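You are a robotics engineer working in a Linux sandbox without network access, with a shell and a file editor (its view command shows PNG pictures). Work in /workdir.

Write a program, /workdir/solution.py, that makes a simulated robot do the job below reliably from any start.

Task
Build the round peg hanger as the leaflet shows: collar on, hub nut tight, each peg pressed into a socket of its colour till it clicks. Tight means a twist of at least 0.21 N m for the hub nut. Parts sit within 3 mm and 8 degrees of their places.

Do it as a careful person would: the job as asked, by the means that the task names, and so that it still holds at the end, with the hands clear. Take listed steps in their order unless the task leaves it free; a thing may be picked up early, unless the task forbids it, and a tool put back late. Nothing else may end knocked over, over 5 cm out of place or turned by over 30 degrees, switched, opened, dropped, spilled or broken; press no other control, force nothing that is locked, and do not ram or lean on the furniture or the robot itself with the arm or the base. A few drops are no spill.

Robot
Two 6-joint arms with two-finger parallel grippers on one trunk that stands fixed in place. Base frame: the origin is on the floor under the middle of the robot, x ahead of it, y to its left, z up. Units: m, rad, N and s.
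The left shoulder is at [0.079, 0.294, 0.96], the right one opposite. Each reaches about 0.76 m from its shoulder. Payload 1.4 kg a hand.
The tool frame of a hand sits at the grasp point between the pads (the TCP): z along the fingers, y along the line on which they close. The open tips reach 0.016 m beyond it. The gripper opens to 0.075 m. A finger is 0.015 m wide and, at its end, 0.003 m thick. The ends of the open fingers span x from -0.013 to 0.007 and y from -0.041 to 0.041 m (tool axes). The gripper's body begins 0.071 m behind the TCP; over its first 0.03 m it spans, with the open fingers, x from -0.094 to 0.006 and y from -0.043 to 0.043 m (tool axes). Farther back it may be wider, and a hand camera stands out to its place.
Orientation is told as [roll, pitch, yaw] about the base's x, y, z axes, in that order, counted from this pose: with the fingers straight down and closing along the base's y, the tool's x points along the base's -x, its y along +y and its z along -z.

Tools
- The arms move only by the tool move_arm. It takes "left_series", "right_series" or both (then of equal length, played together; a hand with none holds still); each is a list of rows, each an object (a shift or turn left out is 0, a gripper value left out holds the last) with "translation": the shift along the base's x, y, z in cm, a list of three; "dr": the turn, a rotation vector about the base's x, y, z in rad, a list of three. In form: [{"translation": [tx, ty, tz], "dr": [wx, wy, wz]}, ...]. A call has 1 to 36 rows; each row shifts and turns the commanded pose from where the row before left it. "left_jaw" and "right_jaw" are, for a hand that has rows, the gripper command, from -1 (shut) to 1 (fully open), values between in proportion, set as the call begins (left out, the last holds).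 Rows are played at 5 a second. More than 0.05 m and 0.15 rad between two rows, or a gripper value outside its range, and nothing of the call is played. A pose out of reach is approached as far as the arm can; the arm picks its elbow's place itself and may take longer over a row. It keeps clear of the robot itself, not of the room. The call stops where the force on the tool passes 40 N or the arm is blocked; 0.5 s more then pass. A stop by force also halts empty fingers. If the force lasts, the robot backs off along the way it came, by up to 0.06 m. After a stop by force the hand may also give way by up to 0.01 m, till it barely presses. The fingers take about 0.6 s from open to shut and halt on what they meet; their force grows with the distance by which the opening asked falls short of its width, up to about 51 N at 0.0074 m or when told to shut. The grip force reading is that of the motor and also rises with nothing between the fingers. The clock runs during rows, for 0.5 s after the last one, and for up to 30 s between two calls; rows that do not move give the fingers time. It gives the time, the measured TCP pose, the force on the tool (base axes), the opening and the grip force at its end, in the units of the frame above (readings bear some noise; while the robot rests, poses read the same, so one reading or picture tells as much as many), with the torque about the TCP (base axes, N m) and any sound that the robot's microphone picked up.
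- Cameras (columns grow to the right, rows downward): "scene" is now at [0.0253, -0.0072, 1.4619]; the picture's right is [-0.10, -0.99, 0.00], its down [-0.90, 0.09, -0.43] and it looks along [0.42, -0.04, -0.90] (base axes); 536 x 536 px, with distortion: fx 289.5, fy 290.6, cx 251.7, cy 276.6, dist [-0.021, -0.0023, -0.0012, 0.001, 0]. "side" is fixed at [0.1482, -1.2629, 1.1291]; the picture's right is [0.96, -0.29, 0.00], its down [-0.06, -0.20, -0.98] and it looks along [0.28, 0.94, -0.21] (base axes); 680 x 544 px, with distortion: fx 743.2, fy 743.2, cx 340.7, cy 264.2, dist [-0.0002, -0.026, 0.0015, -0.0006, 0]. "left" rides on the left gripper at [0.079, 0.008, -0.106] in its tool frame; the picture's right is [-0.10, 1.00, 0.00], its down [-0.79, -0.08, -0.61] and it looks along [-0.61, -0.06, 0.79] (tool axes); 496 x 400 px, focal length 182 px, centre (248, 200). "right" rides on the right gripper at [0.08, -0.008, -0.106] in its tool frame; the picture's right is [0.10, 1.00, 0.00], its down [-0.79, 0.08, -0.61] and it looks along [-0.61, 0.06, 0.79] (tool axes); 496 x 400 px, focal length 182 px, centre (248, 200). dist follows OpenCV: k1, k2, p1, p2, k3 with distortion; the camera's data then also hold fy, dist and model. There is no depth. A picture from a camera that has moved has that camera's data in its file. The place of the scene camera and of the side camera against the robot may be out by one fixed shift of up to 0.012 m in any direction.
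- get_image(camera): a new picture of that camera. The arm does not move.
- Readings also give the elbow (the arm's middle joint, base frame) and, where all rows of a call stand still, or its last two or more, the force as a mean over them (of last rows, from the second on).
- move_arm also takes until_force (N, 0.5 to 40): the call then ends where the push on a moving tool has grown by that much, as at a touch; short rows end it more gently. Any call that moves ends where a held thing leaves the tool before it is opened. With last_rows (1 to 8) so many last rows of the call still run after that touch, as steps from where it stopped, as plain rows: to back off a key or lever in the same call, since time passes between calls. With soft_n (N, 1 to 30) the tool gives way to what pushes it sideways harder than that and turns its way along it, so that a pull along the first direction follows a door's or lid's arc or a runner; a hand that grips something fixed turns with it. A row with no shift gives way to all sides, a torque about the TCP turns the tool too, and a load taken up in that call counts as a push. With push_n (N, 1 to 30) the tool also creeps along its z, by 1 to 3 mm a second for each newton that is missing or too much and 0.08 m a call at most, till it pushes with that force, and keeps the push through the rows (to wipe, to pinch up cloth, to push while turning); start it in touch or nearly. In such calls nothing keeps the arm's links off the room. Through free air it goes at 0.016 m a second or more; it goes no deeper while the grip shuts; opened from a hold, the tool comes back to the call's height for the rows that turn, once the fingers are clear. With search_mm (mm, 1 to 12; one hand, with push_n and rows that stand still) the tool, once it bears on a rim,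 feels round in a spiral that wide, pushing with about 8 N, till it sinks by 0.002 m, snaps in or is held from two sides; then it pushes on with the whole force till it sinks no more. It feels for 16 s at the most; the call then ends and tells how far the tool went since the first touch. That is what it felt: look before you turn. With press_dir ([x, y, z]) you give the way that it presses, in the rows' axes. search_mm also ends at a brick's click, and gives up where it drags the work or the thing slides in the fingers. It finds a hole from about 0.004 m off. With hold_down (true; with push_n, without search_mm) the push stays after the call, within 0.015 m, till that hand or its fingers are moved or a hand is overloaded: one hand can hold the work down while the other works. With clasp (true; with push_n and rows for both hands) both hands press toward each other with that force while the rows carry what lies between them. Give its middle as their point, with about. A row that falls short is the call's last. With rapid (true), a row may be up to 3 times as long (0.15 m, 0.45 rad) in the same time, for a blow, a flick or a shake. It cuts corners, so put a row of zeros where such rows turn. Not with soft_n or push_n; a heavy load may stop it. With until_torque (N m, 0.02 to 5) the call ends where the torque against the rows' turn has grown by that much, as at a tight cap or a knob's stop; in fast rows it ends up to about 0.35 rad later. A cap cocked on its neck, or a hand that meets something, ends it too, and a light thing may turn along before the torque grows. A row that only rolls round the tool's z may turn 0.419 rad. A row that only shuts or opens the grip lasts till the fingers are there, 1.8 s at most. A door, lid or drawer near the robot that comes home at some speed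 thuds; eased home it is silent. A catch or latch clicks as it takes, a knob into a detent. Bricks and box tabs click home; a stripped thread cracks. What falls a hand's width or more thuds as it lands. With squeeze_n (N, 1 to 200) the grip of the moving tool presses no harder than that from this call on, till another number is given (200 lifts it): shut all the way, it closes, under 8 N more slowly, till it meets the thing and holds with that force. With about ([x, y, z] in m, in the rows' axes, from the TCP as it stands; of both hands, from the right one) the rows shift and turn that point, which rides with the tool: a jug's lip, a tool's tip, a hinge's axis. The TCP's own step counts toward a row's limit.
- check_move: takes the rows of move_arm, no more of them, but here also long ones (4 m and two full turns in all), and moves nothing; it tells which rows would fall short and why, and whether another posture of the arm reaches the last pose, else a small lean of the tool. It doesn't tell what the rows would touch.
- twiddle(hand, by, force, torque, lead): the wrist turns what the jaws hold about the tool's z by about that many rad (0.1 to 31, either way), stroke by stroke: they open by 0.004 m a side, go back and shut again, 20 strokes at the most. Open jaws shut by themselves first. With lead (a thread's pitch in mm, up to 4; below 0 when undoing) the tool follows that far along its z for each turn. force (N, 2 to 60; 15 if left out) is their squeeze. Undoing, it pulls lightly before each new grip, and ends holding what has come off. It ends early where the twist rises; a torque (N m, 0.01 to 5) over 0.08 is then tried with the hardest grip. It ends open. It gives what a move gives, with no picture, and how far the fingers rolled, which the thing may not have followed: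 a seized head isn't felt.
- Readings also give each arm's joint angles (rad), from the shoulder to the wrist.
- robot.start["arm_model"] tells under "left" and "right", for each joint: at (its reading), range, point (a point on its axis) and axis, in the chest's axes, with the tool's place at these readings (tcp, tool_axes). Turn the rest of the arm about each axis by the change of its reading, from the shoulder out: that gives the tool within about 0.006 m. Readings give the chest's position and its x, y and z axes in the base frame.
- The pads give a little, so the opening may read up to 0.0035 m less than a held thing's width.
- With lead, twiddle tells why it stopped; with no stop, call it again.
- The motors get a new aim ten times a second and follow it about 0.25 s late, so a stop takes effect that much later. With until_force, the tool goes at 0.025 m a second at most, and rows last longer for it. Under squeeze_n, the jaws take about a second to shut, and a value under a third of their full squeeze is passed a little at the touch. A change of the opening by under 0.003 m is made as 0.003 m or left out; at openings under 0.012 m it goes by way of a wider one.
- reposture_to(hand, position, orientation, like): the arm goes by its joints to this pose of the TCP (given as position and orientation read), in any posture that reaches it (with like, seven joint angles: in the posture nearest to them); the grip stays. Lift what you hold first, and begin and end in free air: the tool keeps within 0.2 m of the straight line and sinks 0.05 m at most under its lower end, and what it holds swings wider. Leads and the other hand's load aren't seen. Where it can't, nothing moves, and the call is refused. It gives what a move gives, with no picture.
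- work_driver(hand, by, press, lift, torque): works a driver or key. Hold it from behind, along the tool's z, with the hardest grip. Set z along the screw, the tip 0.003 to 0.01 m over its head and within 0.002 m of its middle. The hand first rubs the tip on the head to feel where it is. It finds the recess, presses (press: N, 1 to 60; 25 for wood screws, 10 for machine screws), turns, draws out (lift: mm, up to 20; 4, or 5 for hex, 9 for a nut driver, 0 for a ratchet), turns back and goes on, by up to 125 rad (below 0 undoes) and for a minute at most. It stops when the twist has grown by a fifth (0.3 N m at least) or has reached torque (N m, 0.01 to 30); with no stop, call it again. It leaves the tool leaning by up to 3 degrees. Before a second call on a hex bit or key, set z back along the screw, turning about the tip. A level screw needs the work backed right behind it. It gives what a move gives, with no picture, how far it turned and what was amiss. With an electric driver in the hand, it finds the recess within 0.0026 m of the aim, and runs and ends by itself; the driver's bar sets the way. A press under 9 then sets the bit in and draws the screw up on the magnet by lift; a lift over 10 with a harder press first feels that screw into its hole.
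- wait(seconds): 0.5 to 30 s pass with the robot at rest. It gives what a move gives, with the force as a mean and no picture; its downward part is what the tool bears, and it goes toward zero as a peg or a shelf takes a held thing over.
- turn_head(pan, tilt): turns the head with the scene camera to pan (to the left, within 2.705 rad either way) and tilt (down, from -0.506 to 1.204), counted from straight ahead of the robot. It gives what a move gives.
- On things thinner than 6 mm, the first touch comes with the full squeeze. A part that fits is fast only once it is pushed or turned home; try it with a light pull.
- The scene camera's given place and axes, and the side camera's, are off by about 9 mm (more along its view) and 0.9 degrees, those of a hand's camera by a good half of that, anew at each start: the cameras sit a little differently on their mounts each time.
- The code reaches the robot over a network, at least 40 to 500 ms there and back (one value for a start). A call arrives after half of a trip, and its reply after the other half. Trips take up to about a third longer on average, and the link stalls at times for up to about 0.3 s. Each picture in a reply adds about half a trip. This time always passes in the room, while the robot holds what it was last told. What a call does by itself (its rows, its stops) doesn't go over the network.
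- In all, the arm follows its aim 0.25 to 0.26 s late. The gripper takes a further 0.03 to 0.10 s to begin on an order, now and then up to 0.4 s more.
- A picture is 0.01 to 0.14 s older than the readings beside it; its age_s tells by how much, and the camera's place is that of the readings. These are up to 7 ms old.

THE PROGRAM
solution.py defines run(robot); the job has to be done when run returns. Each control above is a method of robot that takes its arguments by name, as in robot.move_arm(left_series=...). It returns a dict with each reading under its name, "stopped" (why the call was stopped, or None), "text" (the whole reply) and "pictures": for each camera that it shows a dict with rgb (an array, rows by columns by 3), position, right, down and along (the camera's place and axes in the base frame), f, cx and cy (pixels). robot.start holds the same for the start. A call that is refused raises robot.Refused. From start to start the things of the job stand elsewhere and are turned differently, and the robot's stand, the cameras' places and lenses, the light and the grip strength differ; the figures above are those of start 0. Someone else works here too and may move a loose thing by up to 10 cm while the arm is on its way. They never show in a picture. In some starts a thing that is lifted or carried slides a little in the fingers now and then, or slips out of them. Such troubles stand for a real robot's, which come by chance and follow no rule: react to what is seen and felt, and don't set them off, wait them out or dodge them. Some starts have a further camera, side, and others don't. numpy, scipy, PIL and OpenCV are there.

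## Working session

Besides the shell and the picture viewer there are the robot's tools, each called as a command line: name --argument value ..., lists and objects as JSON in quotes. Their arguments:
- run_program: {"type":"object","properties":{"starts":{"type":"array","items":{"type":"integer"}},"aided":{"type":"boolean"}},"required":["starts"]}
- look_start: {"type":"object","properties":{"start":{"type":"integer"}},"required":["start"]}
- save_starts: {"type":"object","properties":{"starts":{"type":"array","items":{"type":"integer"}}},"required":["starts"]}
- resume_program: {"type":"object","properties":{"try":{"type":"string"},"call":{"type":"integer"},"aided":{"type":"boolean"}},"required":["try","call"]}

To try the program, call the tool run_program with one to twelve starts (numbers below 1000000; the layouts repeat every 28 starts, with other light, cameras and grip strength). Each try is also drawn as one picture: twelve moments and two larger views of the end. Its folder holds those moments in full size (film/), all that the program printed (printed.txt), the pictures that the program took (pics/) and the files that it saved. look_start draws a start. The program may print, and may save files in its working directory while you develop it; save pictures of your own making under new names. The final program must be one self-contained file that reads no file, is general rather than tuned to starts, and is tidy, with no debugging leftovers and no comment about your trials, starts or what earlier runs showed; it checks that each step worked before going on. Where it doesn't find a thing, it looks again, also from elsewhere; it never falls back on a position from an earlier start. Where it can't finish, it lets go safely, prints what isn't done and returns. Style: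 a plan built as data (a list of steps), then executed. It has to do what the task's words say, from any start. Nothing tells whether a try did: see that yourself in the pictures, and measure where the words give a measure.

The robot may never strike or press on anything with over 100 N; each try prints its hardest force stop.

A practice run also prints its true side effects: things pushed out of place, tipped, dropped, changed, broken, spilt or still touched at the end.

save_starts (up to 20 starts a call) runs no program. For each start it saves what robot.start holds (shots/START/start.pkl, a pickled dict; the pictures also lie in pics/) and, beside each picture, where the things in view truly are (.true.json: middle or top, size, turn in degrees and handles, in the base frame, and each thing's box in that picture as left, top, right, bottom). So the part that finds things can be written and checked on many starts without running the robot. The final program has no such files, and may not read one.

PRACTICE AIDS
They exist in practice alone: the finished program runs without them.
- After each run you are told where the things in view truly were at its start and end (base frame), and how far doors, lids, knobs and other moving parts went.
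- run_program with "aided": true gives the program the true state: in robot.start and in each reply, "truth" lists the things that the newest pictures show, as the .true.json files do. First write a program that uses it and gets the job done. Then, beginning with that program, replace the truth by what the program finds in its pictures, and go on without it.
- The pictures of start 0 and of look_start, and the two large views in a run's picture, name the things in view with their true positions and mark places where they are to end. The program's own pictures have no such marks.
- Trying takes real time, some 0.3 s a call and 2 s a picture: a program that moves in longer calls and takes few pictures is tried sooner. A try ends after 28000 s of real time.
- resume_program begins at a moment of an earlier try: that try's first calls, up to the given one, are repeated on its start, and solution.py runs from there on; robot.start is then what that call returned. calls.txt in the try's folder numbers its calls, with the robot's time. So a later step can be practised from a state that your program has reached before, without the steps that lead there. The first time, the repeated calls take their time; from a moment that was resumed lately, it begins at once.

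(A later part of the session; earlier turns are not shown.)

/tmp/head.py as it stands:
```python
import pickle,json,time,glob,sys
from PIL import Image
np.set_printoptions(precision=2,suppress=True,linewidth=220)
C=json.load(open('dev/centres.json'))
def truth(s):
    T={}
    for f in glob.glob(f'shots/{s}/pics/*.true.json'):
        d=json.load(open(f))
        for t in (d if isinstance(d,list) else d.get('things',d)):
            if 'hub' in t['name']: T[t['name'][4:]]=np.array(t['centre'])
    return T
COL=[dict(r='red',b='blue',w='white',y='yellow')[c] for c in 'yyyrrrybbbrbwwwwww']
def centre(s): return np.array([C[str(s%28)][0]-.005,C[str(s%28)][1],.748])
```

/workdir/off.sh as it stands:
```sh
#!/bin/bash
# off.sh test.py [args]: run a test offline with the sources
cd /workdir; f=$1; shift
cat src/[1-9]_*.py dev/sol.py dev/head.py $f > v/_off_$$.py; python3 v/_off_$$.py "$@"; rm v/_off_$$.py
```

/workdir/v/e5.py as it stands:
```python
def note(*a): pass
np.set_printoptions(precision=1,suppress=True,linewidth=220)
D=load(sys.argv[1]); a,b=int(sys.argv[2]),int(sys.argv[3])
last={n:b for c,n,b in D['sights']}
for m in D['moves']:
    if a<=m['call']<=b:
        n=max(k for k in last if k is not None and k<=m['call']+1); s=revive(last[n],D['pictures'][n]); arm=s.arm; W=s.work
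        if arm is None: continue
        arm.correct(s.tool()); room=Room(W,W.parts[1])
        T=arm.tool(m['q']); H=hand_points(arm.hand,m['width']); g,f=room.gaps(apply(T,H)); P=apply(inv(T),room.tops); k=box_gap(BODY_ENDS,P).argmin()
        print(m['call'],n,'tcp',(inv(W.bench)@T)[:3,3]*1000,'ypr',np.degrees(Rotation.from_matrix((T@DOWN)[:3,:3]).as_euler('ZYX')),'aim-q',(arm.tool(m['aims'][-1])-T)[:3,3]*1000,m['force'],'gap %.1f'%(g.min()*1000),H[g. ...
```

View /workdir/v/a.png

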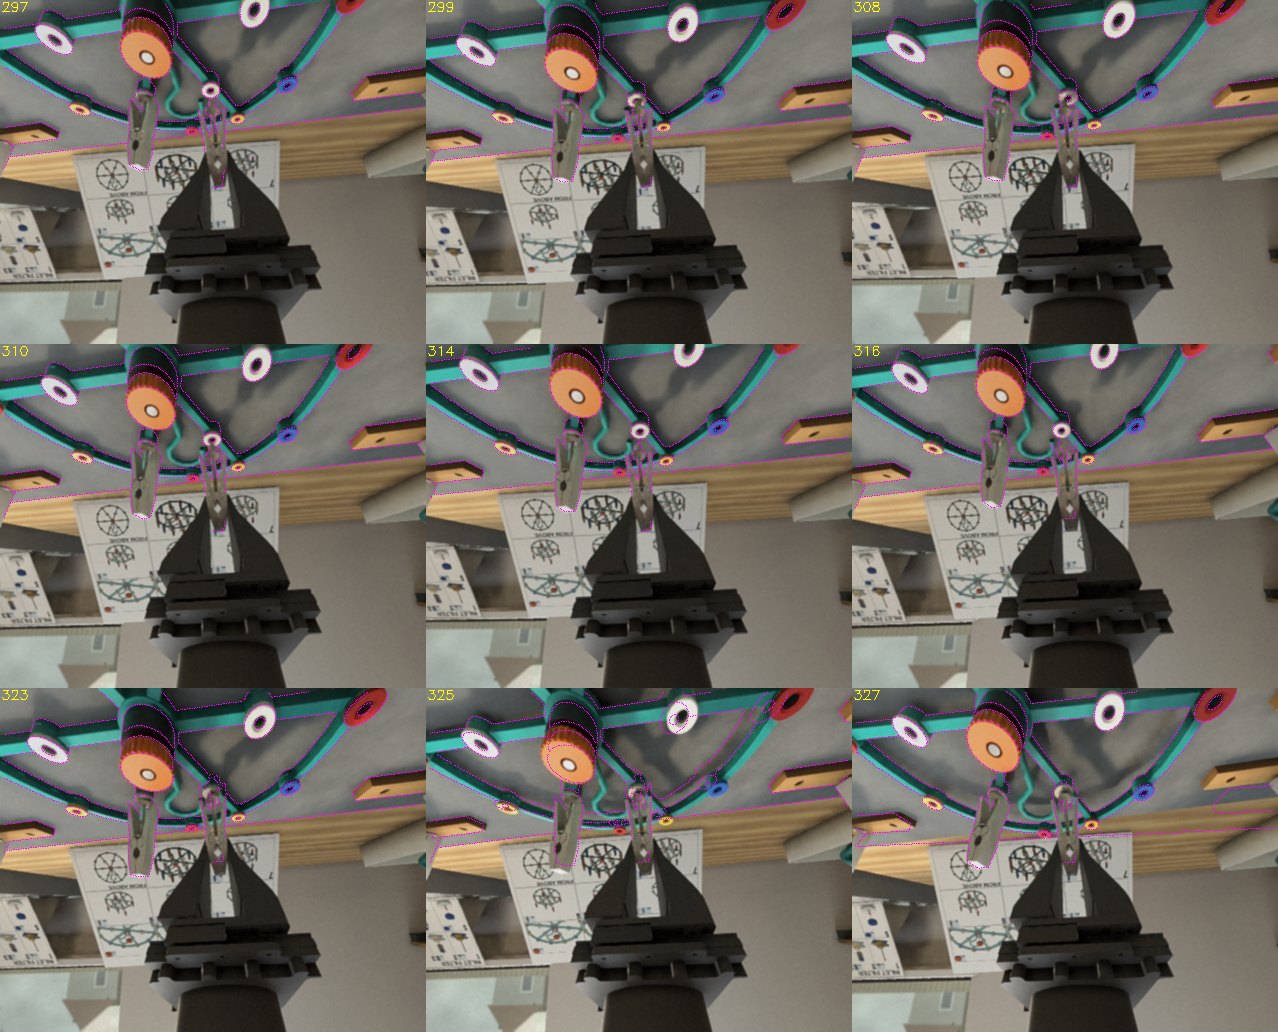

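```bash
cd /workdir && cat v/tr.py | head -60; ./off.sh v/tr.py 0 029_start648 2>&1 | awk '$2>=283 && $2<=330 || $1>=283 && $1<=330' | head -40; ./off.sh v/e5.py 029_start648 295 326
```

```text
# tr.py thr runs: truth against belief for held parts (mm, bench axes | true tilt/believed tilt); prints carries whose error passes thr
thr=float(sys.argv[1]); allE=[]
for r in sys.argv[2:]:
  for d in sorted(glob.glob(f'runs/{r}*')):
    D=load(d+'/log.pkl'); L=int(d.split('start')[1]); last={n:b for c,n,b in D['sights'] if n is not None}; cur=None; print('#',d); rows={}
    for n,b in last.items():
        if n not in D.get('truth',{}): continue
        s=pickle.loads(b); part=[p for p in s.work.parts if p.on is s.arm and s.arm is not None]
        if not part or not s.sound(.5,.3): continue
        p=part[0]; sh=SHAPES[p.kind]; T=shift(centre(L))@inv(s.poses[0])@s.arm.mount@p.pose
        mid=apply(T,[0,0,(sh.top-STEM)/2 if isinstance(sh,Peg) else .008]); t=min(D['truth'][n],key=lambda t:norm(np.array(t['centre'])-mid)); e=(np.array(t['centre'])-mid)*1000
        if norm(e)>25: continue
        rows.setdefault((s.work.parts.index(p),p.kind),[]).append((n,*e,t['tilt'],np.degrees(lean(T))))
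    for (k,kind),R in rows.items():
        R=np.array(R); i=min(1,len(R)-1); allE.append(R[i,1:])
        if max(norm(R[i,1:4]),abs(R[i,4]-R[i,5]))>thr: print(int(R[0,0]),kind[:3],*['(%.0f %.0f %.0f|%.0f/%.0f)'%tuple(R[j,1:]) for j in (0,1,2,3,5) if j<len(R)])
    del D
allE=np.array(allE); print(len(allE),'median',np.median(allE,0),'mad',1.48*np.median(np.abs(allE-np.median(allE,0)),0))
295 whi (1 2 0|1/0) (0 3 0|1/0) (0 1 -0|2/0) (-0 1 -0|1/1) (0 1 -0|1/1)
296 297 tcp [47.2 34.7 95.1] ypr [ -2.8 -34.8   0.3] aim-q [1.7 0.8 2.4] [7.2, -4.1, 0.9] gap 117.2 [-12.    9.4   7. ] floor 79.2 top [  4.9 -69.9   7.9] plate 276.1
298 299 tcp [46.2 35.4 83.5] ypr [ -2.1 -34.9   0.1] aim-q [ 1.2 -0.6  4.1] [10.7, -5.5, 0.1] gap 116.4 [-17.   10.2   2. ] floor 67.6 top [ -2.  -70.4  -1.2] plate 274.9
300 301 tcp [46.2 33.7 85.6] ypr [ -2.4 -35.6   1.2] aim-q [ 3.2 -4.1  9.3] [4.6, -2.9, -1.7] gap 116.5 [-17.  10.   2.] floor 69.7 top [ -1.  -68.9  -0.6] plate 274.5
302 303 tcp [46.2 32.6 85.9] ypr [ -1.8 -35.7   0.7] aim-q [ 1.8 -3.4  8.9] [0.2, 1.0, -0.6] gap 116.6 [-17.   10.2   2. ] floor 70.0 top [ -0.3 -67.8  -0.2] plate 274.5
304 305 tcp [45.8 32.6 85.7] ypr [ -1.8 -35.6   0.8] aim-q [-1.4 -0.6 -3.7] [-6.9, 3.7, -0.4] gap 117.0 [-17.  10.   2.] floor 69.8 top [ -0.7 -67.6  -0.1] plate 274.1
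307 308 tcp [46.8 30.3 83.6] ypr [ -2.1 -36.2  -0.4] aim-q [-0.1  2.2 -7.5] [-12.0, 6.2, 1.5] gap 115.9 [-17.  10.   2.] floor 67.8 top [ -1.4 -65.4  -0.9] plate 274.8
309 310 tcp [43.5 33.9 91.6] ypr [ -2.3 -34.8   0.2] aim-q [ 4.1  0.3 10.7] [-3.2, 2.0, -3.0] gap 120.3 [-12.    9.3   7. ] floor 75.7 top [  0.2 -69.    7. ] plate 272.3
311 312 tcp [46.7 33.  94.6] ypr [ -1.7 -35.5  -0.4] aim-q [ 3.6  1.  -2.4] [0.2, -0.9, 0.4] gap 117.5 [-12.    9.3   7. ] floor 78.7 top [  5.3 -67.9   7.8] plate 275.1
313 314 tcp [49.  32.1 95.1] ypr [ -1.5 -36.   -0.7] aim-q [-0.7  2.  -8.7] [1.9, -2.1, 2.8] gap 116.0 [-12.    9.3   7. ] floor 79.3 top [  7.7 -67.2   7.1] plate 277.2
315 316 tcp [ 45.1  35.2 102.4] ypr [ -2.2 -34.8   0.5] aim-q [ 3.7 -2.3 15.3] [-8.3, 4.7, -3.1] gap 120.4 [-7.   8.5 12. ] floor 86.5 top [  7.8 -70.2  14.7] plate 273.9
317 318 tcp [47.  33.3 99.5] ypr [ -2.  -37.8  -0.3] aim-q [ 1.6 -1.8  8.8] [8.7, -4.3, -1.1] gap 117.8 [-7.   8.7 12. ] floor 83.8 top [  8.6 -68.4  11.4] plate 274.2
319 320 tcp [45.2 34.5 91.1] ypr [ -2.2 -37.1   0.2] aim-q [-1.5 -0.2 -6.2] [-5.0, 2.8, 0.0] gap 118.7 [-12.    9.3   7. ] floor 75.4 top [  1.6 -69.5   5.6] plate 272.8
322 323 tcp [43.1 34.7 77.7] ypr [ -2.3 -37.3   0.5] aim-q [ 1.7 -0.6  0.2] [-4.1, 2.8, 1.2] gap 119.0 [-23.5  11.5  -5. ] floor 62.0 top [ -8.2 -69.5  -4.2] plate 270.6
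324 325 tcp [39.4 40.6 90.4] ypr [ -3.1 -36.9   1.1] aim-q [10.  -4.8 26. ] [-1.2, 0.8, -4.3] gap 124.4 [-12.    9.4   7. ] floor 74.6 top [ -4.5 -75.2   8.1] plate 267.0
326 327 tcp [56.8 39.  77.6] ypr [  0.  -26.9  -4.6] aim-q [ 4.9 -1.8  4.5] [-16.4, 9.4, -3.6] gap 102.8 [-23.5  11.7  -5. ] floor 60.7 top [  6.3 -73.3  -6.2] plate 291.7
```

```bash
cd /workdir && cat src/4_work.py
```

```text
# ---------------------------------------------------------------- what is where

FREE, FLAT = [0.03] * 3 + [0.1] * 3, np.array([1, 1, 1e-3, 1e-3, 1e-3, 1])
WIDE_REACHES, CLOSE_REACHES = (8, 6, 4, 2.5, 2, 2), (4, 3, 2, 2)
SEARCH = grid(spread(0.19, 0.004), spread(0.52, 0.004), [0.005]).reshape(len(spread(0.19, 0.004)), -1, 3)
POOR_FIT, FAIR_FIT = 0.33, 0.45
Guess = namedtuple('Guess', 'fit pose')
fit_of = attrgetter('fit')


def at_rest(shape, turned, spot):
    """The pose of a part that is let down with its middle over a spot of the bench."""
    T = shift([*spot[:2], 0]) @ turned @ shift(-shape.middle)
    P = apply(T, np.vstack([points for _, points in shape.solids(np.zeros(3), False)]))
    return up((floor_at(P) - P[:, 2]).max()) @ T


class Part:
    """A part, what it is on (the bench, the wheel, an arm, or None while that isn't known) and its pose there.

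    It is sunk while it is in a hole or on the stud, has a seat once that is its own, and is done once it is home there.
    It was pushed if the hand felt it go home. Its doubts count the reasons to think that the hand holds it askew.
    Its trail lists the holes in which it may stand if it gets lost.
    """

    def __init__(self, kind, on=None, pose=None):
        self.kind, self.shape, self.pushed, self.done, self.doubts = kind, SHAPES[kind], False, False, 0
        self.trail = []
        self.put(on, pose, sunk=on is not None)

    def put(self, on, pose=None, sunk=False, seat=None):
        self.on, self.pose, self.sunk, self.seat = on, copy.copy(pose), sunk, seat

    def askew(self):
        """Whether it has to be laid down and taken anew before it is fitted."""
        return self.doubts >= self.shape.patience

    def spins(self):
        """The turns in which it may be taken. A ring that is to be laid down anyway may be taken aslant: the fingers square it."""
        if not (isinstance(self.shape, Ring) and self.askew()):
            return self.shape.spins
        return np.vstack([self.shape.spins @ up(self.shape.grip_z) @ rx(a) @ up(-self.shape.grip_z) for a in spread(0.3, 0.15)])

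    def tip(self):
        """The end that goes in first, in the frame of what it is on."""
        return apply(self.pose, self.shape.tip)

    def play(self):
        """How far its pose may be out."""
        if isinstance(self.shape, Ring):
            return [1e-6, 1e-6, 0.002, 1e-6, 1e-6, 1e-6] if self.sunk else [0.003] * 3 + [0.05, 0.05, 1e-6]
        return [0.001, 0.001, 0.002, 0.03, 0.03, 0.1] if self.sunk else [0.002] * 3 + [0.04] * 3


class Sight:
    """A picture and the poses fitted to it: the bench in the camera's frame, the wheel on the bench, and some parts."""

    def __init__(self, work, view, bench, parts=(), arm=None):
        self.work, self.view, self.parts, self.arm = work, view, list(parts), arm
        self.poses = [bench, work.wheel] + [part.pose for part in parts]
        self.found = self.sought = np.zeros(len(self.poses))

    def scene(self, poses):
        wheel = poses[0] @ poses[1]
        holders = {'bench': (poses[0], [0]), 'wheel': (wheel, [0, 1])}
        if self.arm:
            holders[self.arm] = (self.arm.mount, [])
        frames = [poses[0], wheel] + [holders[part.on][0] @ pose for part, pose in zip(self.parts, poses[2:])]
        standing, held = [((solids, wheel, [0, 1]), solids[0][1][-1, 2]) for solids in STUD], []
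        for part in self.work.parts:
            if part.on in holders:
                T, blocks = holders[part.on]
                if part in self.parts:
                    block = 2 + self.parts.index(part)
                    T, blocks = frames[block], blocks + [block]
                else:
                    T, blocks = T @ part.pose, [] if part.kind == 'white' or part.on == 'wheel' else blocks
                thing = (part.shape.solids(inv(T)[:3, 3], part.sunk), T, blocks)
                (held if part.on is self.arm else standing).append((thing, part.pose[2, 3] + part.shape.top))
        eye, to_bench = inv(poses[0])[:3, 3], inv(poses[0])
        standing.sort(key=lambda entry: 0.05 * entry[1] - norm((to_bench @ entry[0][1])[:2, 3] - eye[:2]))
        things = [(BENCH, poses[0], [0]), (WHEEL, wheel, [0, 1])] + [thing for thing, _ in standing + held]
        if self.arm:
            things += [(finger_solids(self.arm.width), self.arm.mount, []), (body_solids(self.arm.width), self.arm.mount, [])]
        return things + [(PLATE, inv(self.view.told), [])], frames

    def tool(self):
        """Where the picture puts the tool, in the base frame."""
        return self.work.bench @ inv(self.poses[0]) @ self.arm.mount

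    def paint(self):
        return Painting(self.view, self.scene(self.poses)[0])

    def balance(self):
        self.view.balance(self.paint().materials() == CODE['mat'])

    def fit(self, reaches, wheel=0.002):
        sigmas = [FREE, FLAT * [wheel, wheel, wheel, 1e-3, 1e-3, 10 * wheel]] + [part.play() for part in self.parts]
        self.poses, self.found, self.sought = fit_poses(self.view, self.scene, self.poses, sigmas, reaches)

    def support(self, *blocks):
        """The share of their edges that the picture bears out."""
        return self.found[list(blocks)].sum() / (self.sought[list(blocks)].sum() + 3)

    def sound(self, both, each):
        """Whether the picture bears out the bench and the wheel, as far as it shows them."""
        return bool(self.support(0, 1) > both) and all(self.support(b) > each or self.sought[b] < 80 for b in (0, 1))

    def match(self, block, frame, stages):
        return match_colours(self.view, self.scene(self.poses)[0], block, self.poses[0] @ up(0.005), frame, stages)

    def seek_camera(self):
        """Turns the camera till the model's colours lie on the picture's."""
        step = 3 / self.view.f
        stages = [grid([0], [0], [0], spread(0.15, step), spread(0.15, step), spread(0.1, 0.05)),
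                  grid([0], [0], [0], spread(step, step / 2), spread(step, step / 2), spread(0.024, 0.012))]
        self.poses[0] = self.match(0, np.eye(4), stages) @ self.poses[0]

    def seek_wheel(self, distance):
        """Shifts and turns the wheel till its colours lie on the picture's."""
        stages = [planar(distance, 0.006, [0]), planar(0.004, 0.002, spread(np.pi / 2, 0.03))]
        self.poses[1] = self.poses[1] @ self.match(1, self.poses[0] @ self.poses[1], stages)

    def alone(self, shape, T, sunk=False):
        """The picture around one part at T (camera frame), and the things to paint there."""
        return (self.view.window(apply(T, shape.middle), shape.surround + 0.035),
                [(shape.solids(inv(T)[:3, 3], sunk), T, [0]), (finger_solids(self.arm.width), self.arm.mount, [])])

    def slid(self, shape, frame, pose, shifts, sunk=False, handicaps=0):
        """A part's pose in a frame (camera frame) after the one of the shifts that fits the picture best."""
        fits = match_shape(*self.alone(shape, frame @ pose, sunk), frame, shifts) - handicaps
        return Guess(fits.max(), shift(shifts[fits.argmax()]) @ pose)

    def hides(self, part):
        """Whether the robot's plate is, or nearly is, between the camera and a part."""
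        middle = apply(self.view.told @ self.poses[0] @ part.pose, part.shape.middle)
        return plate_gap(np.linspace(self.view.told[:3, 3], middle, 60)).min() < 0.006

    def follow(self, part):
        """The pose of a loose part that may have shifted a little on the bench."""
        near = self.slid(part.shape, self.poses[0], part.pose, lattice(0.008, 0.008, 0, 0.001))
        return self.slid(part.shape, self.poses[0], near.pose, lattice(0.001, 0.001, 0, 0.00025))

    def in_hand(self, part, missed):
        """The pose of a held part: as it was taken but for a shift toward one finger, slid down, or slid and turned in any way.

        The picture tells little along its line of sight, so an unusual pose has to fit the better; less so once the part has missed.
        """
        def best(pose, angles, shifts, handicaps):
            return max((self.slid(part.shape, self.arm.mount, ry(a) @ pose, shifts, handicaps=handicaps(a)) for a in angles), key=fit_of)

        def turned(pose, angles, shifts):
            x = untwist(pose @ inv(part.pose))
            moved = (15 * norm((x[:3] + shifts[:, None] - slides)[..., ::2], axis=2) + slid).min(1)
            return best(pose, angles, shifts, lambda a: (0.04 if missed else 0.15) + moved + 0.2 * abs(x[4] + a))
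        is_peg, aside = isinstance(part.shape, Peg), lattice(0, 0.003, 0, 0.00025)
        depths = np.r_[0, np.arange(0.004, 0.0145, 0.001)] if is_peg else np.zeros(1)
        slides, slid = np.outer(depths, -self.tool()[2, :3] * [1, 0, 1]), 0.055 * (depths > 0)
        fit, near = best(part.pose, spread(0.075, 0.025), np.vstack(slides[:, None] + aside), lambda a: np.repeat(slid, len(aside)))
        near = shift((near @ inv(part.pose))[:3, 3] * (is_peg and fit > POOR_FIT + 0.05)) @ part.pose
        rough = turned(near, spread(0.9, 0.05), lattice(0.012, 0, 0.012, 0.001))
        other = turned(rough.pose, spread(0.045, 0.015), lattice(0.003, 0.0005, 0.003, 0.0005))
        note('in hand %.2f %.2f' % (fit, other.fit), untwist(other.pose @ inv(part.pose))[[0, 2, 4]] * 1000, 'near', (near - part.pose)[:3, 3] * 1000)  # DEV
        return other.pose if other.fit > max(fit, FAIR_FIT + 0.1) else near

    def in_hole(self, part, heights):
        """The pose of a part in a rack or on the wheel at the one of the heights that fits best."""
        frame = self.poses[0] @ self.poses[1] if part.on == 'wheel' else self.poses[0]
        shifts = lattice(0.0004, 0.0004, 0.001, 0.0004)
        return max((self.slid(part.shape, frame, up(z - part.pose[2, 3]) @ part.pose, shifts, True) for z in heights), key=fit_of)

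    def bare_tops(self):
        """The pixels where the model has the bare mat, the bare table, and nothing at all."""
        painting = Painting(self.view, self.scene(self.poses)[0][:-1])
        return painting.materials() == CODE['mat'], painting.solid[::2, ::2] == 1, painting.solid[::2, ::2] == 0

    def contrast(self, shape):
        """For each place of the search grid, how much more it has a part's colour than all around it."""
        red, yellow, bright = np.moveaxis(self.view.look, -1, 0)
        toward = {'black': -bright, 'white': bright, 'orange': np.maximum(red, 0), 'red': np.maximum(red, 0),
                  'yellow': np.maximum(yellow, 0), 'blue': np.maximum(-yellow, 0)}[shape.material].astype(np.float32)
        mat, table, _ = tops = self.bare_tops()
        for top, sampled in ((mat, mat), (~mat, table)):
            toward[top] -= np.median(toward[sampled]) if sampled.any() else 0
        if shape.material in ('black', 'white'):
            toward = np.minimum(toward, toward * ramp(np.hypot(red, yellow), 0.09, 0.05))
        bare = cv2.erode(sum(tops).astype(np.float32), np.ones((3, 3)))
        P = apply(self.poses[0], SEARCH.reshape(-1, 3))
        across = np.cross(P, [0, 1, 0])
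        axes = np.stack([across, np.cross(P, across)], 1)
        axes /= norm(axes, axis=2, keepdims=True)

        def around(radius, count):
            points = P[:, None] + radius * apply(rz(circle(count)), [1, 0, 0])[:, :2] @ axes
            uv = np.where(points[..., 2:] > NEAR, self.view.pixels(points), -9)
            return sample(toward, uv), sample(bare, uv) > 0.5
        (inner, bare_inner), (outer, bare_outer) = around(shape.core, 8), around(shape.surround, 12)
        inside = (inner * bare_inner).sum(1) / np.maximum(bare_inner.sum(1), 1)
        outside = np.sort(np.where(bare_outer, outer, -9), 1)[:, -3:].mean(1)
        score = np.where((bare_inner.sum(1) > 2) & (bare_outer.sum(1) > 4), inside - outside, 0) * np.sqrt(bare_inner.mean(1))
        return cv2.GaussianBlur(score.reshape(SEARCH.shape[:2]), (0, 0), 0.7)

    def roundness(self):
        """For each place of the search grid, how well the picture shows the collar's top there: a rim around a dark, grey bore."""
        bare = cv2.erode(sum(self.bare_tops()).astype(np.float32), np.ones((3, 3)))
        P = apply(self.poses[0], cv2.resize(SEARCH, None, fx=4, fy=4) * [1, 1, 0] + [0, 0, RING_HEIGHT])
        uv = np.where(P[..., 2:] > NEAR, self.view.pixels(P), -9)
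        bright = cv2.GaussianBlur(np.sqrt(self.view.rgb.mean(2)), (0, 0), 0.5)
        slope, way = (cv2.Sobel(image, -1, 1, 0) + 1j * cv2.Sobel(image, -1, 0, 1) for image in (bright, sample(bright, uv)))
        power = np.abs(slope) ** 2
        edge = sample(bare * power / (power + 6 * np.median(power) + 1e-6), uv)
        offsets = np.add.outer(1j * spread(18, 1), spread(18, 1))

        def along_circle(weight, radius, order):
            band = np.exp(-0.5 * ((np.abs(offsets) - radius) / 0.6) ** 2)
            return np.maximum(0, sum(cv2.filter2D(weight * wave(order * np.angle(way)), -1, band * wave(order * np.angle(offsets)))
                                     for wave in (np.cos, np.sin))) / band.sum()
        grey = sample(ramp(norm(self.view.look[..., :2], axis=2), 0.12, 0.07), uv)
        score = np.sqrt(along_circle(edge, 15, 2) * along_circle(edge * grey, 4.3, 1))
        return cv2.dilate(score, np.ones((4, 4)))[2::4, 2::4]


def make_out(sights, shape, spot):
    """The pose near a spot of the bench at which a loose part fits the pictures best, and how well (0 to 1)."""
    eyes = np.array([inv(sight.poses[0])[:3, 3] for sight in sights])
    first, last = eyes[[0, -1]] - spot
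    one_sided = first @ last > 0.8 * norm(first) * norm(last)

    def crossed(turned):
        apart = [sight.slid(shape, sight.poses[0], at_rest(shape, turned, spot), lattice(0.02, 0.02, 0, 0.0012)) for sight in sights]
        middles = np.array([apply(guess.pose, shape.middle) for guess in apart])
        rays = (middles - eyes) / norm(middles - eyes, axis=1, keepdims=True)
        across = np.eye(3) - rays[:, :, None] * rays[:, None] + np.diag([0, 0, 1 if one_sided else 0.01])
        middle = np.linalg.solve(across.sum(0), np.einsum('kij,kj->i', across, middles))
        return Guess(np.mean([guess.fit for guess in apart]), shift(middle) @ turned @ shift(-shape.middle))

    def slid(T, reach, step, rests):
        shifts = lattice(reach, reach, 0 if rests else reach, step)
        fits = np.mean([match_shape(*sight.alone(shape, sight.poses[0] @ T), sight.poses[0], shifts) for sight in sights], 0)
        return Guess(fits.max(), shift(shifts[fits.argmax()]) @ T)

    def refined(guess):
        T, flat = guess.pose, abs(guess.pose[2, 2]) > 0.9999
        if flat or one_sided:
            T = slid(at_rest(shape, shift(-T[:3, 3]) @ T, apply(T, shape.middle)), 0.006, 0.001, True).pose
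        for angle in () if flat else (0.15, 0.1, 0.05, 0.025):
            turns = shift(shape.middle) @ twist(angle * np.vstack([np.eye(6)[3:], -np.eye(6)[3:], np.zeros(6)])) @ shift(-shape.middle)
            T = max((slid(T @ R, 0.002, 0.0007, one_sided) for R in turns), key=fit_of).pose
        fit, T = slid(T, 0.001, 0.00025, flat or one_sided)
        tint = max(match_tint(*sight.alone(shape, sight.poses[0] @ T), shape.material) for sight in sights)
        return Guess((fit + shape.favour(T)) * tint, T)
    guesses = sorted(map(crossed, shape.found_in), key=lambda guess: guess.fit + shape.favour(guess.pose))
    return max(map(refined, guesses[-6:]), key=fit_of)


def likely_spots(sights, kind):
    """Places on the bench where a part of this kind may lie, the likeliest first."""
    score = np.zeros(SEARCH.shape[:2])
    for sight in sights:
        score += sight.contrast(SHAPES[kind])
        if kind == 'collar':
            score += 0.5 * np.maximum(sight.roundness() - 0.35, 0)
    peaks = (score == cv2.dilate(score, np.ones((15, 15)))) & (score > 0.015)
    likely_spots.scores = np.sort(score[peaks])[::-1]  # DEV
    return SEARCH[peaks][np.argsort(-score[peaks])]


class Work:
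    """The bench (mat and racks) in the base frame, the wheel on it, and the parts."""

    def __init__(self):
        self.bench, self.wheel = shift([0.45, 0, 0.75]), np.eye(4)
        self.parts = [Part('collar'), Part('nut')]

    def frame(self, on):
        return self.bench if on == 'bench' else self.bench @ self.wheel if on == 'wheel' else on.tool()

    def where(self, part):
        return self.frame(part.on) @ part.pose

    def find_bench(self, view):
        """Finds the wheel and the mat in a picture of the head's camera."""
        sight = Sight(self, view, inv(view.told) @ self.bench)
        sight.poses[0] = sight.poses[0] @ sight.match(1, sight.poses[0], [planar(0.3, 0.008, [0]), planar(0.008, 0.002, [0])])
        sight.poses[0] = sight.poses[0] @ sight.match(0, sight.poses[0], [planar(0, 1, spread(0.8, 0.02))])
        sight.balance()
        sight.seek_wheel(0.012)
        sight.fit((5, 4, 3, 2, 2, 2), wheel=0.01)
        sight.balance()
        return sight

    def read_racks(self, sight):
        """Lists the pegs in the racks by their colours; there is one for each socket."""
        eye = inv(sight.poses[0])[:3, 3]
        order = np.argsort(-norm(RACK_HOLES[:, :2, 3] - eye[:2], axis=1))
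        painting = Painting(sight.view, [(SHAPES['red'].body[3:], sight.poses[0] @ RACK_HOLES[i], [i]) for i in order])
        looks = [sight.view.look[painting.moved_by(i)] for i in range(len(RACK_HOLES))]
        shares = [[0 if colour == 'white' else likeness(look, colour).sum() / (len(look) + 5) for colour, _ in SOCKETS] for look in looks]
        self.parts += [Part(SOCKETS[j][0], 'bench', RACK_HOLES[i]) for i, j in zip(*linear_sum_assignment(shares, maximize=True))]
```

```bash
cd /workdir && cat src/5_arm.py src/6_plan.py
```

```text
# ---------------------------------------------------------------- moving an arm

STIFFNESS = np.array([80.0, 80, 80, 10, 10, 10])
# A joint's give under load, in the motor and behind it; and how far friction holds it back.
GIVE = 1 / STIFFNESS + 1 / np.array([2000.0, 2000, 2000, 80, 80, 80])
LAG = np.array([4.0, 11, 10, 6, 7, 6]) / 1000
BACKLASH = np.array([0.004, 0, 0, 0, 0, 0])
ROW_SHIFT, ROW_TURN, MOST_ROWS = 0.046, 0.14, 36
SPARE_STRETCH, BLOCKED = 0.003, 0.010


class Arm:
    """One arm: its command (aim), its readings (q) and what its camera has told about their error."""

    def __init__(self, robot, hand):
        self.robot, self.hand = robot, hand
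        self.take(robot.start)
        self.aim, self.in_step, self.opening, self.heard = self.q.copy(), False, FULL_OPENING, ''
        self.lag, self.way = np.array([LAG, LAG]), np.zeros(6)
        self.offset, self.bend, self.checked, self.failed_at = np.zeros(3), np.zeros(6), False, []
        self.mount = self.told_mount = inv(View(robot.start['pictures'][hand]).told) @ read_pose(robot.start, hand)

    def take(self, reply):
        self.reply = reply
        self.q = read_joints(reply, self.hand)
        self.width = reply[self.hand + '_width']

    def view(self):
        return View(self.robot.get_image(camera=self.hand)['pictures'][self.hand])

    def fit_mount(self, view):
        """How far the camera sits off its told place on the hand, from the open fingers' outline, and how far to trust that."""
        def scene(poses):
            return [(finger_solids(self.width), poses[0], [0]), (body_solids(self.width), poses[0], [])], poses
        steps = spread(0.0135, 0.0015)
        start = self.told_mount @ match_outline(view, scene([self.told_mount])[0], 0, self.told_mount, grid(steps, steps, steps, [0], [0], [0]))[0]
        (mount,), found, sought = fit_poses(view, scene, [start], [[0.004] * 3 + [0.002] * 3], (3, 2.5, 2, 2), [self.told_mount])
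        return untwist(inv(self.told_mount) @ mount), (found[0] / (sought[0] + 1)) ** 8

    def find_mount(self):
        fits, weights = zip(self.fit_mount(View(self.robot.start['pictures'][self.hand])), self.fit_mount(self.view()))
        note('mounts', np.array(fits)[:, :3].ravel() * 1000, np.array(weights) ** .125 * 100)  # DEV
        self.mount = self.told_mount @ twist(np.average(fits, axis=0, weights=np.add(weights, 1e-9)))

    def tool(self, q=None):
        """The tool's true pose."""
        return shift(self.offset) @ forward(self.hand, (self.q if q is None else q) + self.bend)

    def motors(self, T):
        """The readings at which the tool truly is at T, and the stretch that is then left over."""
        q, spare = inverse(self.hand, shift(-self.offset) @ T, SPARE_STRETCH)
        return q - self.bend, spare

    def eased(self, T):
        """Tool poses turned about the TCP as far as the joints' limits ask."""
        for _ in range(3):
            near = self.tool(np.clip(self.motors(T)[0], LOW + 0.05, HIGH - 0.05))
            T = shift((T - near)[..., :3, 3]) @ near
        return T

    def correct(self, T):
        """Takes in that the tool truly is at T."""
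        forearm = joint_frames(self.hand, self.q * [1, 1, 1, 0, 0, 0])[-1]
        self.bend[3:] = wrist_angles(inv(forearm) @ T @ inv(FLANGE)) - self.q[3:]
        self.offset = self.offset + T[:3, 3] - self.tool()[:3, 3]
        self.checked = True

    def give(self, q, force, point):
        """How far the commands must lead the joints for a point of the tool to press down with this force."""
        return -force * jacobian(self.hand, q + self.bend, point)[..., 2] * GIVE

    def light_force(self, depth, point):
        """The force that would sink a point of the tool this far if nothing bore it."""
        return depth / (jacobian(self.hand, self.q + self.bend, point)[:, 2] ** 2 @ GIVE)

    def play(self, aims, opening=None, check=False):
        """Plays joint commands as rows, and raises Trouble if they would not be, or were not, followed to the end.

        An arm that is out of step is on its way out of a trouble, and may fall short.
        """
        self.opening = self.opening if opening is None else opening
        steps, last, self.heard = [], self.aim, ''
        for aim in np.clip(aims, LOW + 0.02, HIGH - 0.02):
            x = step_between(forward(self.hand, last), forward(self.hand, aim))
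            count = int(max(norm(x[:3]) / ROW_SHIFT, norm(x[3:]) / ROW_TURN)) + 1
            steps += list(np.linspace(last, aim, count + 1)[1:])
            last = aim
        for i in range(0, len(steps), MOST_ROWS):
            some = steps[i:i + MOST_ROWS]
            poses = forward(self.hand, np.array([self.aim] + some))
            # The robot takes shifts in tenths of a millimetre; finer ones would add up to a drift of its command.
            poses[:, :3, 3] = poses[:, :3, 3].round(4)
            rows = {self.hand + '_series': [{'translation': (100 * x[:3]).tolist(), 'dr': x[3:].tolist()} for x in map(step_between, poses, poses[1:])]}
            if check and any('fall short' in key for key in self.robot.check_move(**rows)):
                raise Trouble('the %s arm has no room to press there' % self.hand)
            self.take(self.robot.move_arm(**rows, **{self.hand + '_jaw': 2 * self.opening / FULL_OPENING - 1}))
            self.aim = some[-1]
            self.heard += self.reply.get('heard', '')
            fault = self.reply['stopped'] or next((key for key in self.reply if 'out of reach' in key), None)
            if fault and (self.in_step or self.reply['stopped']):
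                self.aim, self.in_step = self.q.copy(), False
                raise Trouble(fault)

    def grip(self):
        self.play([self.aim] * 3, 0)

    def let_go(self, opening):
        """Opens the fingers, but first takes any load off the arm, which would else spring forward."""
        if norm(step_between(forward(self.hand, self.q), forward(self.hand, self.aim))[:3]) > 0.018:
            self.play([self.q] * 2)
        self.play([self.q] * 3, opening)

    def twist_felt(self):
        return self.reply[self.hand + '_ft_torque'][2]

    def jump(self, T):
        """Goes to a pose by the joints, which also puts the robot's command in step with the aim."""
        q = self.motors(T)[0]
        T = forward(self.hand, q)
        angles = Rotation.from_matrix((T @ DOWN)[:3, :3]).as_euler('xyz')
        self.take(self.robot.reposture_to(hand=self.hand, position=T[:3, 3].tolist(), orientation=angles.tolist()))
        self.aim, self.in_step = (self.q.copy(), False) if self.reply['stopped'] else (q, True)

    def line(self, A, B, step, straight=True):
        """Tool poses along a move that starts and ends gently: straight, or as the joints swing."""
        qa, qb = self.motors(A)[0], self.motors(B)[0]
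        count = int(1.4 * max(norm(B[:3, 3] - A[:3, 3]) / step, np.abs(qb - qa)[3:].max() / 0.13)) + 1
        t = np.arange(1, count + 1)[:, None] / count
        t = t - 0.4 * np.sin(2 * np.pi * t) / (2 * np.pi)
        poses = self.tool(qa + (qb - qa) * t)
        if straight:
            poses[:, :3, 3] = A[:3, 3] + (B[:3, 3] - A[:3, 3]) * t
        return poses

    def led(self, path):
        """Commands for a path of joint angles. A joint that moves is led by what its friction holds back; one that rests is eased."""
        aims, last = [], self.q
        for q in path:
            moves = np.abs(q - last) > 0.0004
            self.way, last = np.where(moves, np.sign(q - last), self.way), np.where(moves, q, last)
            aims.append(q + self.way * (np.where(self.way > 0, self.lag[1], self.lag[0]) - 0.7 * LAG * (last == self.q)))
        return np.array(aims)

    def glide(self, path, opening=None):
        """Follows a path of joint angles through free air, and learns the friction from where it ends."""
        moved = np.abs(np.array(path) - self.q).max(0) > 0.001
        self.play(self.led(path), opening)
        for j in np.flatnonzero(moved):
            side = int(self.way[j] > 0)
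            seen = np.clip(self.way[j] * (self.aim[j] - self.q[j]), -0.7 * LAG[j], 2.8 * LAG[j])
            self.lag[side, j] += 0.7 * (seen - self.lag[side, j])

    def follow(self, path, opening=None):
        """Follows a path of tool poses. Where it would graze the robot's plate, it bulges out ahead."""
        paths = self.motors(shift(grid(np.arange(0, 0.031, 0.002), [0], [0]))[:, None] @ path)[0]
        gaps = plate_gap(apply(forward(self.hand, paths), hand_points(self.hand, max(self.opening, opening or 0)))).min(-1)
        enough = np.where(np.arange(len(path)) < len(path) - 1, 0.008, 0.001)
        self.glide(paths[np.minimum(gaps, enough).argmax(0), np.arange(len(path))], opening)

    def travel(self, poses, opening=None, step=0.04):
        self.follow(np.vstack([self.line(A, B, step) for A, B in zip([self.tool()] + poses, poses)]), opening)

    def miss(self, T, point):
        return apply(T, point) - apply(self.tool(), point)

    def nudge(self, T, point):
        """One short move that brings a point of the tool to where T puts it. Joints that would do more harm than good stay put."""
        goal = self.motors(T)[0]
        J = jacobian(self.hand, goal + self.bend, point) / [0.0003, 0.0003, 0.001, 0.02, 0.02, 0.03]
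        used = np.array(list(itertools.product((0, 1), repeat=6)))
        A = used[:, :, None] * J
        left = (goal - self.q) @ J
        steps = np.linalg.solve(A @ A.swapaxes(1, 2) + np.eye(6), (A @ left)[..., None])[..., 0]
        doubt = np.where(np.sign(steps) == self.way, 0.15 * LAG, 0.35 * LAG + BACKLASH) * used
        step = steps[np.argmin(((steps @ J - left) ** 2).sum(1) + doubt ** 2 @ (J ** 2).sum(1))]
        count = int(norm(self.miss(T, point)) / 0.012) + 1
        self.glide(np.linspace(self.q, self.q + step, count + 1)[1:])

    def settle(self, T, point):
        """Nudges till a point of the tool is near where T puts it. The longer that takes, the less near will do."""
        last = np.zeros(3)
        for tries in range(8):
            miss = self.miss(T, point)
            if norm(miss) < 0.0016 + 0.00012 * tries ** 2:
                return
            if miss @ last > BLOCKED ** 2:
                break
            self.nudge(T, point)
            note('nudge', miss * 1000, '->', self.miss(T, point) * 1000)  # DEV
            last = miss
        raise Trouble('something keeps the %s hand from its place' % self.hand)

    def slant(self, point):
        """How a point of the tool shifts, and the joints turn, for each metre that the shoulder alone lifts it."""
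        shifts = jacobian(self.hand, self.q + self.bend, point)[1, :3]
        return shifts / shifts[2], np.eye(6)[1] / shifts[2]

    def press(self, poses, forces, point):
        """Moves through tool poses while a point of the tool bears down with the given forces."""
        path = self.motors(np.array(poses))[0]
        self.play(self.led(path) + self.give(path, np.reshape(forces, (-1, 1)), point), check=np.max(forces) > 10)


# ---------------------------------------------------------------- choosing how to hold a part

TILTS = np.radians(np.r_[-180:-80:10, -80:80:5, 80:180:10])
BACKDROP_X = 0.178


def hold_at(height, face, tilt, pad):
    """The tool's pose in a part's frame, with a point of the pads on the part's axis."""
    return up(height) @ rz(face) @ ry(-np.asarray(tilt)) @ DOWN @ shift(-pad)


def holds_of(shape):
    """The ways to hold a part, and how awkward each one is in itself."""
    pad, face, tilt = grid(range(len(shape.pads)), shape.faces, TILTS).T
    return (hold_at(shape.grip_z, face, tilt, shape.pads[pad.astype(int)]),
            np.minimum(0.5 * ((tilt - shape.easy_tilt) / 0.6) ** 2, 3) + (face != 0) + shape.pad_costs[pad.astype(int)])


def pinch(margin, least, wanted):
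    """A cost that is nothing with a wide margin, 1 with the least one and endless beyond."""
    return np.where(margin < least, np.inf, ramp(margin, wanted, least) ** 2)


def box_gap(ends, points):
    return np.maximum(ends[0] - points, points - ends[1]).max(-1)


plate_gap = partial(box_gap, PLATE_ENDS)


def body_gap(arm, points):
    """How far points of a hand are from the robot's base and from the other arm."""
    columns = [np.maximum(norm(points[..., :2] - arm_base(hand)[:2], axis=-1) - COLUMN_RADIUS * (1 if hand == arm.hand else 2),
                          points[..., 2] - COLUMN_Z) for hand in SIDE]
    return np.min(columns + [plate_gap(points)], axis=0)


class Room:
    """What a hand has to keep clear of."""

    def __init__(self, work, without=None):
        self.bench = work.bench
        balls = [apply(work.bench, BENCH_BALLS), apply(work.frame('wheel'), WHEEL_BALLS)]
        balls += [apply(work.where(part), part.shape.balls) for part in work.parts if part.on in ('bench', 'wheel') and part is not without]
        self.balls, self.tops = cKDTree(np.vstack(balls)), np.array([some[some[:, 2].argmax()] for some in balls])

    def gaps(self, points):
        """For points in the base frame, the gap to the things around and the one to the top below."""
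        P = apply(inv(self.bench), points)
        x, _, z = np.moveaxis(P, -1, 0)
        things = self.balls.query(points, distance_upper_bound=0.04)[0] - BALL
        backdrop = np.maximum(BACKDROP_X - x, (z - 0.06 - 1.5 * (x - BACKDROP_X)) / 1.8)
        return np.minimum(things, backdrop), z - floor_at(P)

    def cost(self, arm, T, opening, force=0.0, rise=0.03):
        """How tight it is for an arm to stand at each of these tool poses, to press there and to rise from there."""
        shape, T = T.shape[:-2], T.reshape(-1, 4, 4)
        q, spare = arm.motors(T)
        cost = (pinch(np.minimum(spare, arm.motors(up(rise) @ T)[1]), 0.003, 0.04)
                + pinch(np.minimum(q - LOW, HIGH - q).min(1), 0.1, 0.35))
        ok = np.flatnonzero(cost < np.inf)
        hand = hand_points(arm.hand, opening)
        cost[ok] += np.where((T[ok, 2, :3] @ hand.T).min(1) + T[ok, 2, 3] < self.bench[2, 3] + 2 * TABLE_Z, np.inf, 0)
        ok = np.flatnonzero(cost < np.inf)
        pressing = q[ok] + arm.give(q[ok], force, np.array([0, 0, 0.03]))
        body = body_gap(arm, apply(forward(arm.hand, pressing), hand)).min(1)
        cost[ok] += (2 * pinch(body, 0.002, 0.03) + 8 * pinch(body, 0.002, 0.012)
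                     + pinch(np.minimum(pressing - LOW, HIGH - pressing).min(1), 0.03, 0.1))
        ok = np.flatnonzero(cost < np.inf)
        things, floor = self.gaps(apply(T[ok], hand))
        floor = (floor - 0.002 * (hand[:, 2] < -0.02)).min(1)
        things = np.minimum(things.min(1), box_gap(BODY_ENDS, apply(inv(T[ok]), self.tops)).min(1) - BALL / 2)
        cost[ok] += (2 * ramp(things, 0.018, 0.0015) ** 2 + 8 * ramp(things, 0.008, 0.0015) ** 2 + ramp(floor, 0.003, 0.0005) ** 2
                     + 80 * pinch(np.minimum(things, floor + 0.001), -0.004, 0.0015))
        for failed in arm.failed_at:
            cost[ok] += 5 * ramp(norm(apply(T[ok], hand[::9]) - apply(failed, hand[::9]), axis=2).mean(1), 0.04, 0) ** 2
        return cost.reshape(shape)

    def view_cost(self, eyes, spot, earlier):
        """How badly a spot shows from each of these places: hidden, from too steep or too flat, or as in an earlier sight."""
        ends = apply(self.bench, disc(0.012, 0.004, 0.016, *spot[:2], sides=4) + [0, 0, floor_at(spot)])
        lines = eyes[:, None] - ends
        lines /= norm(lines, axis=2, keepdims=True)
        points = ends[:, None] + lines[:, :, None] * np.arange(0.004, 0.18, 0.008)[:, None]
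        hidden = (np.min([*self.gaps(points), plate_gap(points)], axis=0) < 0).any(2)
        cost = 6 * hidden.mean(1) + ((np.arccos(lines[:, 0, 2]) - 0.65) / 0.4) ** 2
        for sight in earlier:
            line = (self.bench @ inv(sight.poses[0]))[:3, 3] - ends[0]
            cost += 5 * ramp(lines[:, 0] @ line / norm(line), 0.3, 1)
        return cost

    def best_spins(self, arm, shape, places, spins, holds, force=0.0, watched=True):
        """For each place of a part and each hold: the least cost over the turns of the part, and that turn."""
        places = np.array(places)
        T = places[:, None, None] @ spins[:, None] @ holds
        cost = self.cost(arm, T, shape.opening, force) + (spins[:, 2, 1:2] / 0.2) ** 2
        if watched:
            ok = np.nonzero(cost < np.inf)
            eyes, spots = apply(T[ok], CAMERA[arm.hand]), apply(places, shape.middle / 2)[ok[0]]
            line = eyes + (spots - eyes) * np.linspace(0, 0.75, 16)[:, None, None]
            cost[ok] += 2 * ramp(np.minimum(self.gaps(line)[0], plate_gap(line)).min(0), 0.005, -0.003)
        return cost.min(1), spins[cost.argmin(1)]
```

```bash
cd /workdir && cat n.sh st.py | head -70; ls runs | tr '\n' ' ' | fold -w 200 | tail -12
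```

```text
#!/bin/bash
# n.sh run from to [grep -v pattern]: the notes between two calls
awk -v a=$2 -v b=$3 '$1>=a && $1<=b' /workdir/runs/$1*/notes.txt | grep -v -E "${4:-zzzz}" | sed 's/  */ /g; s/\[ /[/g; s/; the commanded.*//; s/(the readings.*//' | cut -c1-${W:-170}
# st.py runs... : one line for each part that was carried
import sys,re,glob
for r in sys.argv[1:]:
  for f in sorted(glob.glob(f'/workdir/runs/{r}*/notes.txt')):
    print('#',f.split('/')[3]); out=''
    for l in open(f):
        w=re.sub(r'[\[\],]',' ',l).split()
        if len(w)<3: continue
        k=w[2]
        if k=='way':
            print(out) if out else 0; out='%s %s%s t%s c%s>%s '%(w[0],w[3][:3],w[4][0].upper(),w[w.index('tilt')+1],w[6],w[w.index('tilt')-1])
        elif k=='off': x,y,z=map(float,w[3:6]); out+=('(%.0f,%.0f,%.1f)'%(x,y,z) if z<1 else '.')
        elif k=='wiggle': out+='W'
        elif k=='press': out+=' P%d%s'%(float(w[3]),'S' if 'snap' in l else '')
        elif k=='pressed': out+='=%s '%w[5]
        elif k=='seat': out+=' h%s/%s'%(w[6],w[8])
        elif k=='in' and float(w[5])-float(w[4])>.1: out+=' slid%s/%s(%s)'%(w[4],w[5],','.join(w[6:9]))
        elif k=='TROUBLE': out+=' !'+('stop'+w[w.index('N')-1]+'N' if 'limit at' in l else ' '.join(w[3:])[-34:])
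        elif k=='find': out+=' find'+w[7]
    print(out)
003_start21 004_start3 005_start14 006_start42 007_start35 008_start3 009_start1 010_start11 011_start16 011_start18 012_start18 013_start18 014_start28 014_start31 014_start32 014_start33 014_start37
 014_start46 014_start48 014_start49 014_start52 014_start53 014_start63 014_start70 015_start31 016_start28 016_start33 016_start37 016_start48 016_start49 016_start63 016_start70 017_start49 018_sta
rt57 018_start69 019_start100 019_start101 019_start102 019_start103 019_start106 019_start108 019_start109 019_start111 020_start115 020_start129 020_start132 021_start112 021_start116 021_start117 0
21_start119 021_start121 021_start126 021_start133 021_start137 022_start140 022_start142 022_start144 022_start147 022_start149 022_start154 022_start160 022_start161 022_start165 022_start166 023_st
art177 023_start182 023_start188 023_start189 023_start193 023_start217 023_start245 024_start273 024_start301 024_start329 024_start357 025_start168 025_start172 025_start175 025_start191 025_start20
5 025_start210 025_start216 025_start221 025_start385 025_start413 026_start203 026_start226 026_start230 026_start236 026_start239 026_start243 026_start441 026_start469 027_start504 027_start507 027
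_start508 027_start509 027_start511 027_start513 027_start518 027_start519 027_start524 027_start525 027_start529 027_start530 028_start534 028_start545 028_start546 028_start549 028_start553 028_star
t555 028_start556 028_start581 028_start609 028_start637 029_start644 029_start646 029_start648 029_start653 029_start657 029_start658 029_start665 029_start667 029_start669 029_start686 029_start695 
029_start714 
```

```bash
cd /workdir && cat > v/lift.py <<'EOF'
import re,glob,sys
R=[]
for f in sorted(glob.glob('runs/02[5-9]*/notes.txt')):
    prev=None; last=None; inh=0; touched=False
    L=open(f).read().splitlines()
    for i,l in enumerate(L):
        w=re.sub(r'[\[\],]',' ',l).split()
        if len(w)<3: continue
        if w[2]=='way': touched=False
        if w[2]=='look':
            try:
                n=w.index('jump'); v=list(map(float,w[4:n])); k=len(v)//2
                s=v[1]/(v[k+1]+3)
            except Exception: continue
            if w[3]=='0': prev=last
            last=(int(w[0]),s,v[k+1])
        if w[2]=='off': touched=True; z=float(w[5])
        if w[2]=='in' and touched and prev:
            R.append((last[1]/(prev[1]+1e-9),f.split('/')[1],last,prev,z))
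R.sort()
print(len(R))
for r in R[:12]: print('%.2f'%r[0],*r[1:])
print([round(r[0],2) for r in R])
EOF
python3 v/lift.py; python3 st.py 029 | grep -E '#|!|=[0-9-]+\.[0-9] .*\(|slid' | grep -v 'camera does not' | cut -c1-200
```

```text
82
0.37 029_start648 (325, 0.3107142857142857, 837.0) (323, 0.8455284552845529, 858.0) -17.5
0.74 027_start519 (593, 0.5857142857142857, 627.0) (591, 0.7945859872611465, 625.0) 0.1
0.89 028_start546 (640, 0.7605633802816901, 210.0) (638, 0.8564356435643564, 199.0) -14.7
0.89 028_start546 (491, 0.7717842323651453, 238.0) (489, 0.8681318681318682, 179.0) 10.9
0.92 028_start546 (618, 0.7608695652173914, 227.0) (616, 0.8232758620689655, 229.0) -12.3
0.93 025_start205 (403, 0.5661764705882353, 405.0) (401, 0.6119791666666666, 381.0) -0.4
0.94 028_start546 (628, 0.7974683544303798, 313.0) (626, 0.852589641434263, 248.0) -17.0
0.95 026_start226 (360, 0.6909871244635193, 463.0) (358, 0.7268993839835729, 484.0) -21.7
0.96 025_start172 (555, 0.6535269709543569, 479.0) (553, 0.6808943089430894, 489.0) 0.4
0.96 028_start546 (608, 0.8068181818181818, 261.0) (606, 0.8393574297188755, 246.0) -13.2
0.96 028_start546 (594, 0.79296875, 253.0) (592, 0.8223938223938224, 256.0) -12.1
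0.96 027_start509 (1212, 0.7205479452054795, 727.0) (1210, 0.746938775510204, 732.0) -0.5
[0.37, 0.74, 0.89, 0.89, 0.92, 0.93, 0.94, 0.95, 0.96, 0.96, 0.96, 0.96, 0.97, 0.97, 0.97, 0.97, 0.97, 0.97, 0.97, 0.98, 0.98, 0.98, 0.99, 0.99, 0.99, 1.0, 1.0, 1.0, 1.0, 1.0, 1.0, 1.0, 1.0, 1.0, 1.0, 1.0, 1.01, 1.01, 1.01, 1.01, 1.01, 1.01, 1.01, 1.01, 1.02, 1.02, 1.02, 1.02, 1.02, 1.02, 1.02, 1.02, 1.02, 1.02, 1.02, 1.02, 1.02, 1.03, 1.03, 1.03, 1.03, 1.03, 1.04, 1.04, 1.05, 1.05, 1.05, 1.05, 1.06, 1.08, 1.08, 1.09, 1.09, 1.11, 1.11, 1.11, 1.13, 1.13, 1.26, 1.56, 1.64, 1.74]
# 029_start644
# 029_start646
# 029_start648
# 029_start653
# 029_start657
# 029_start658
# 029_start665
# 029_start667
# 029_start669
# 029_start686
# 029_start695
# 029_start714
```

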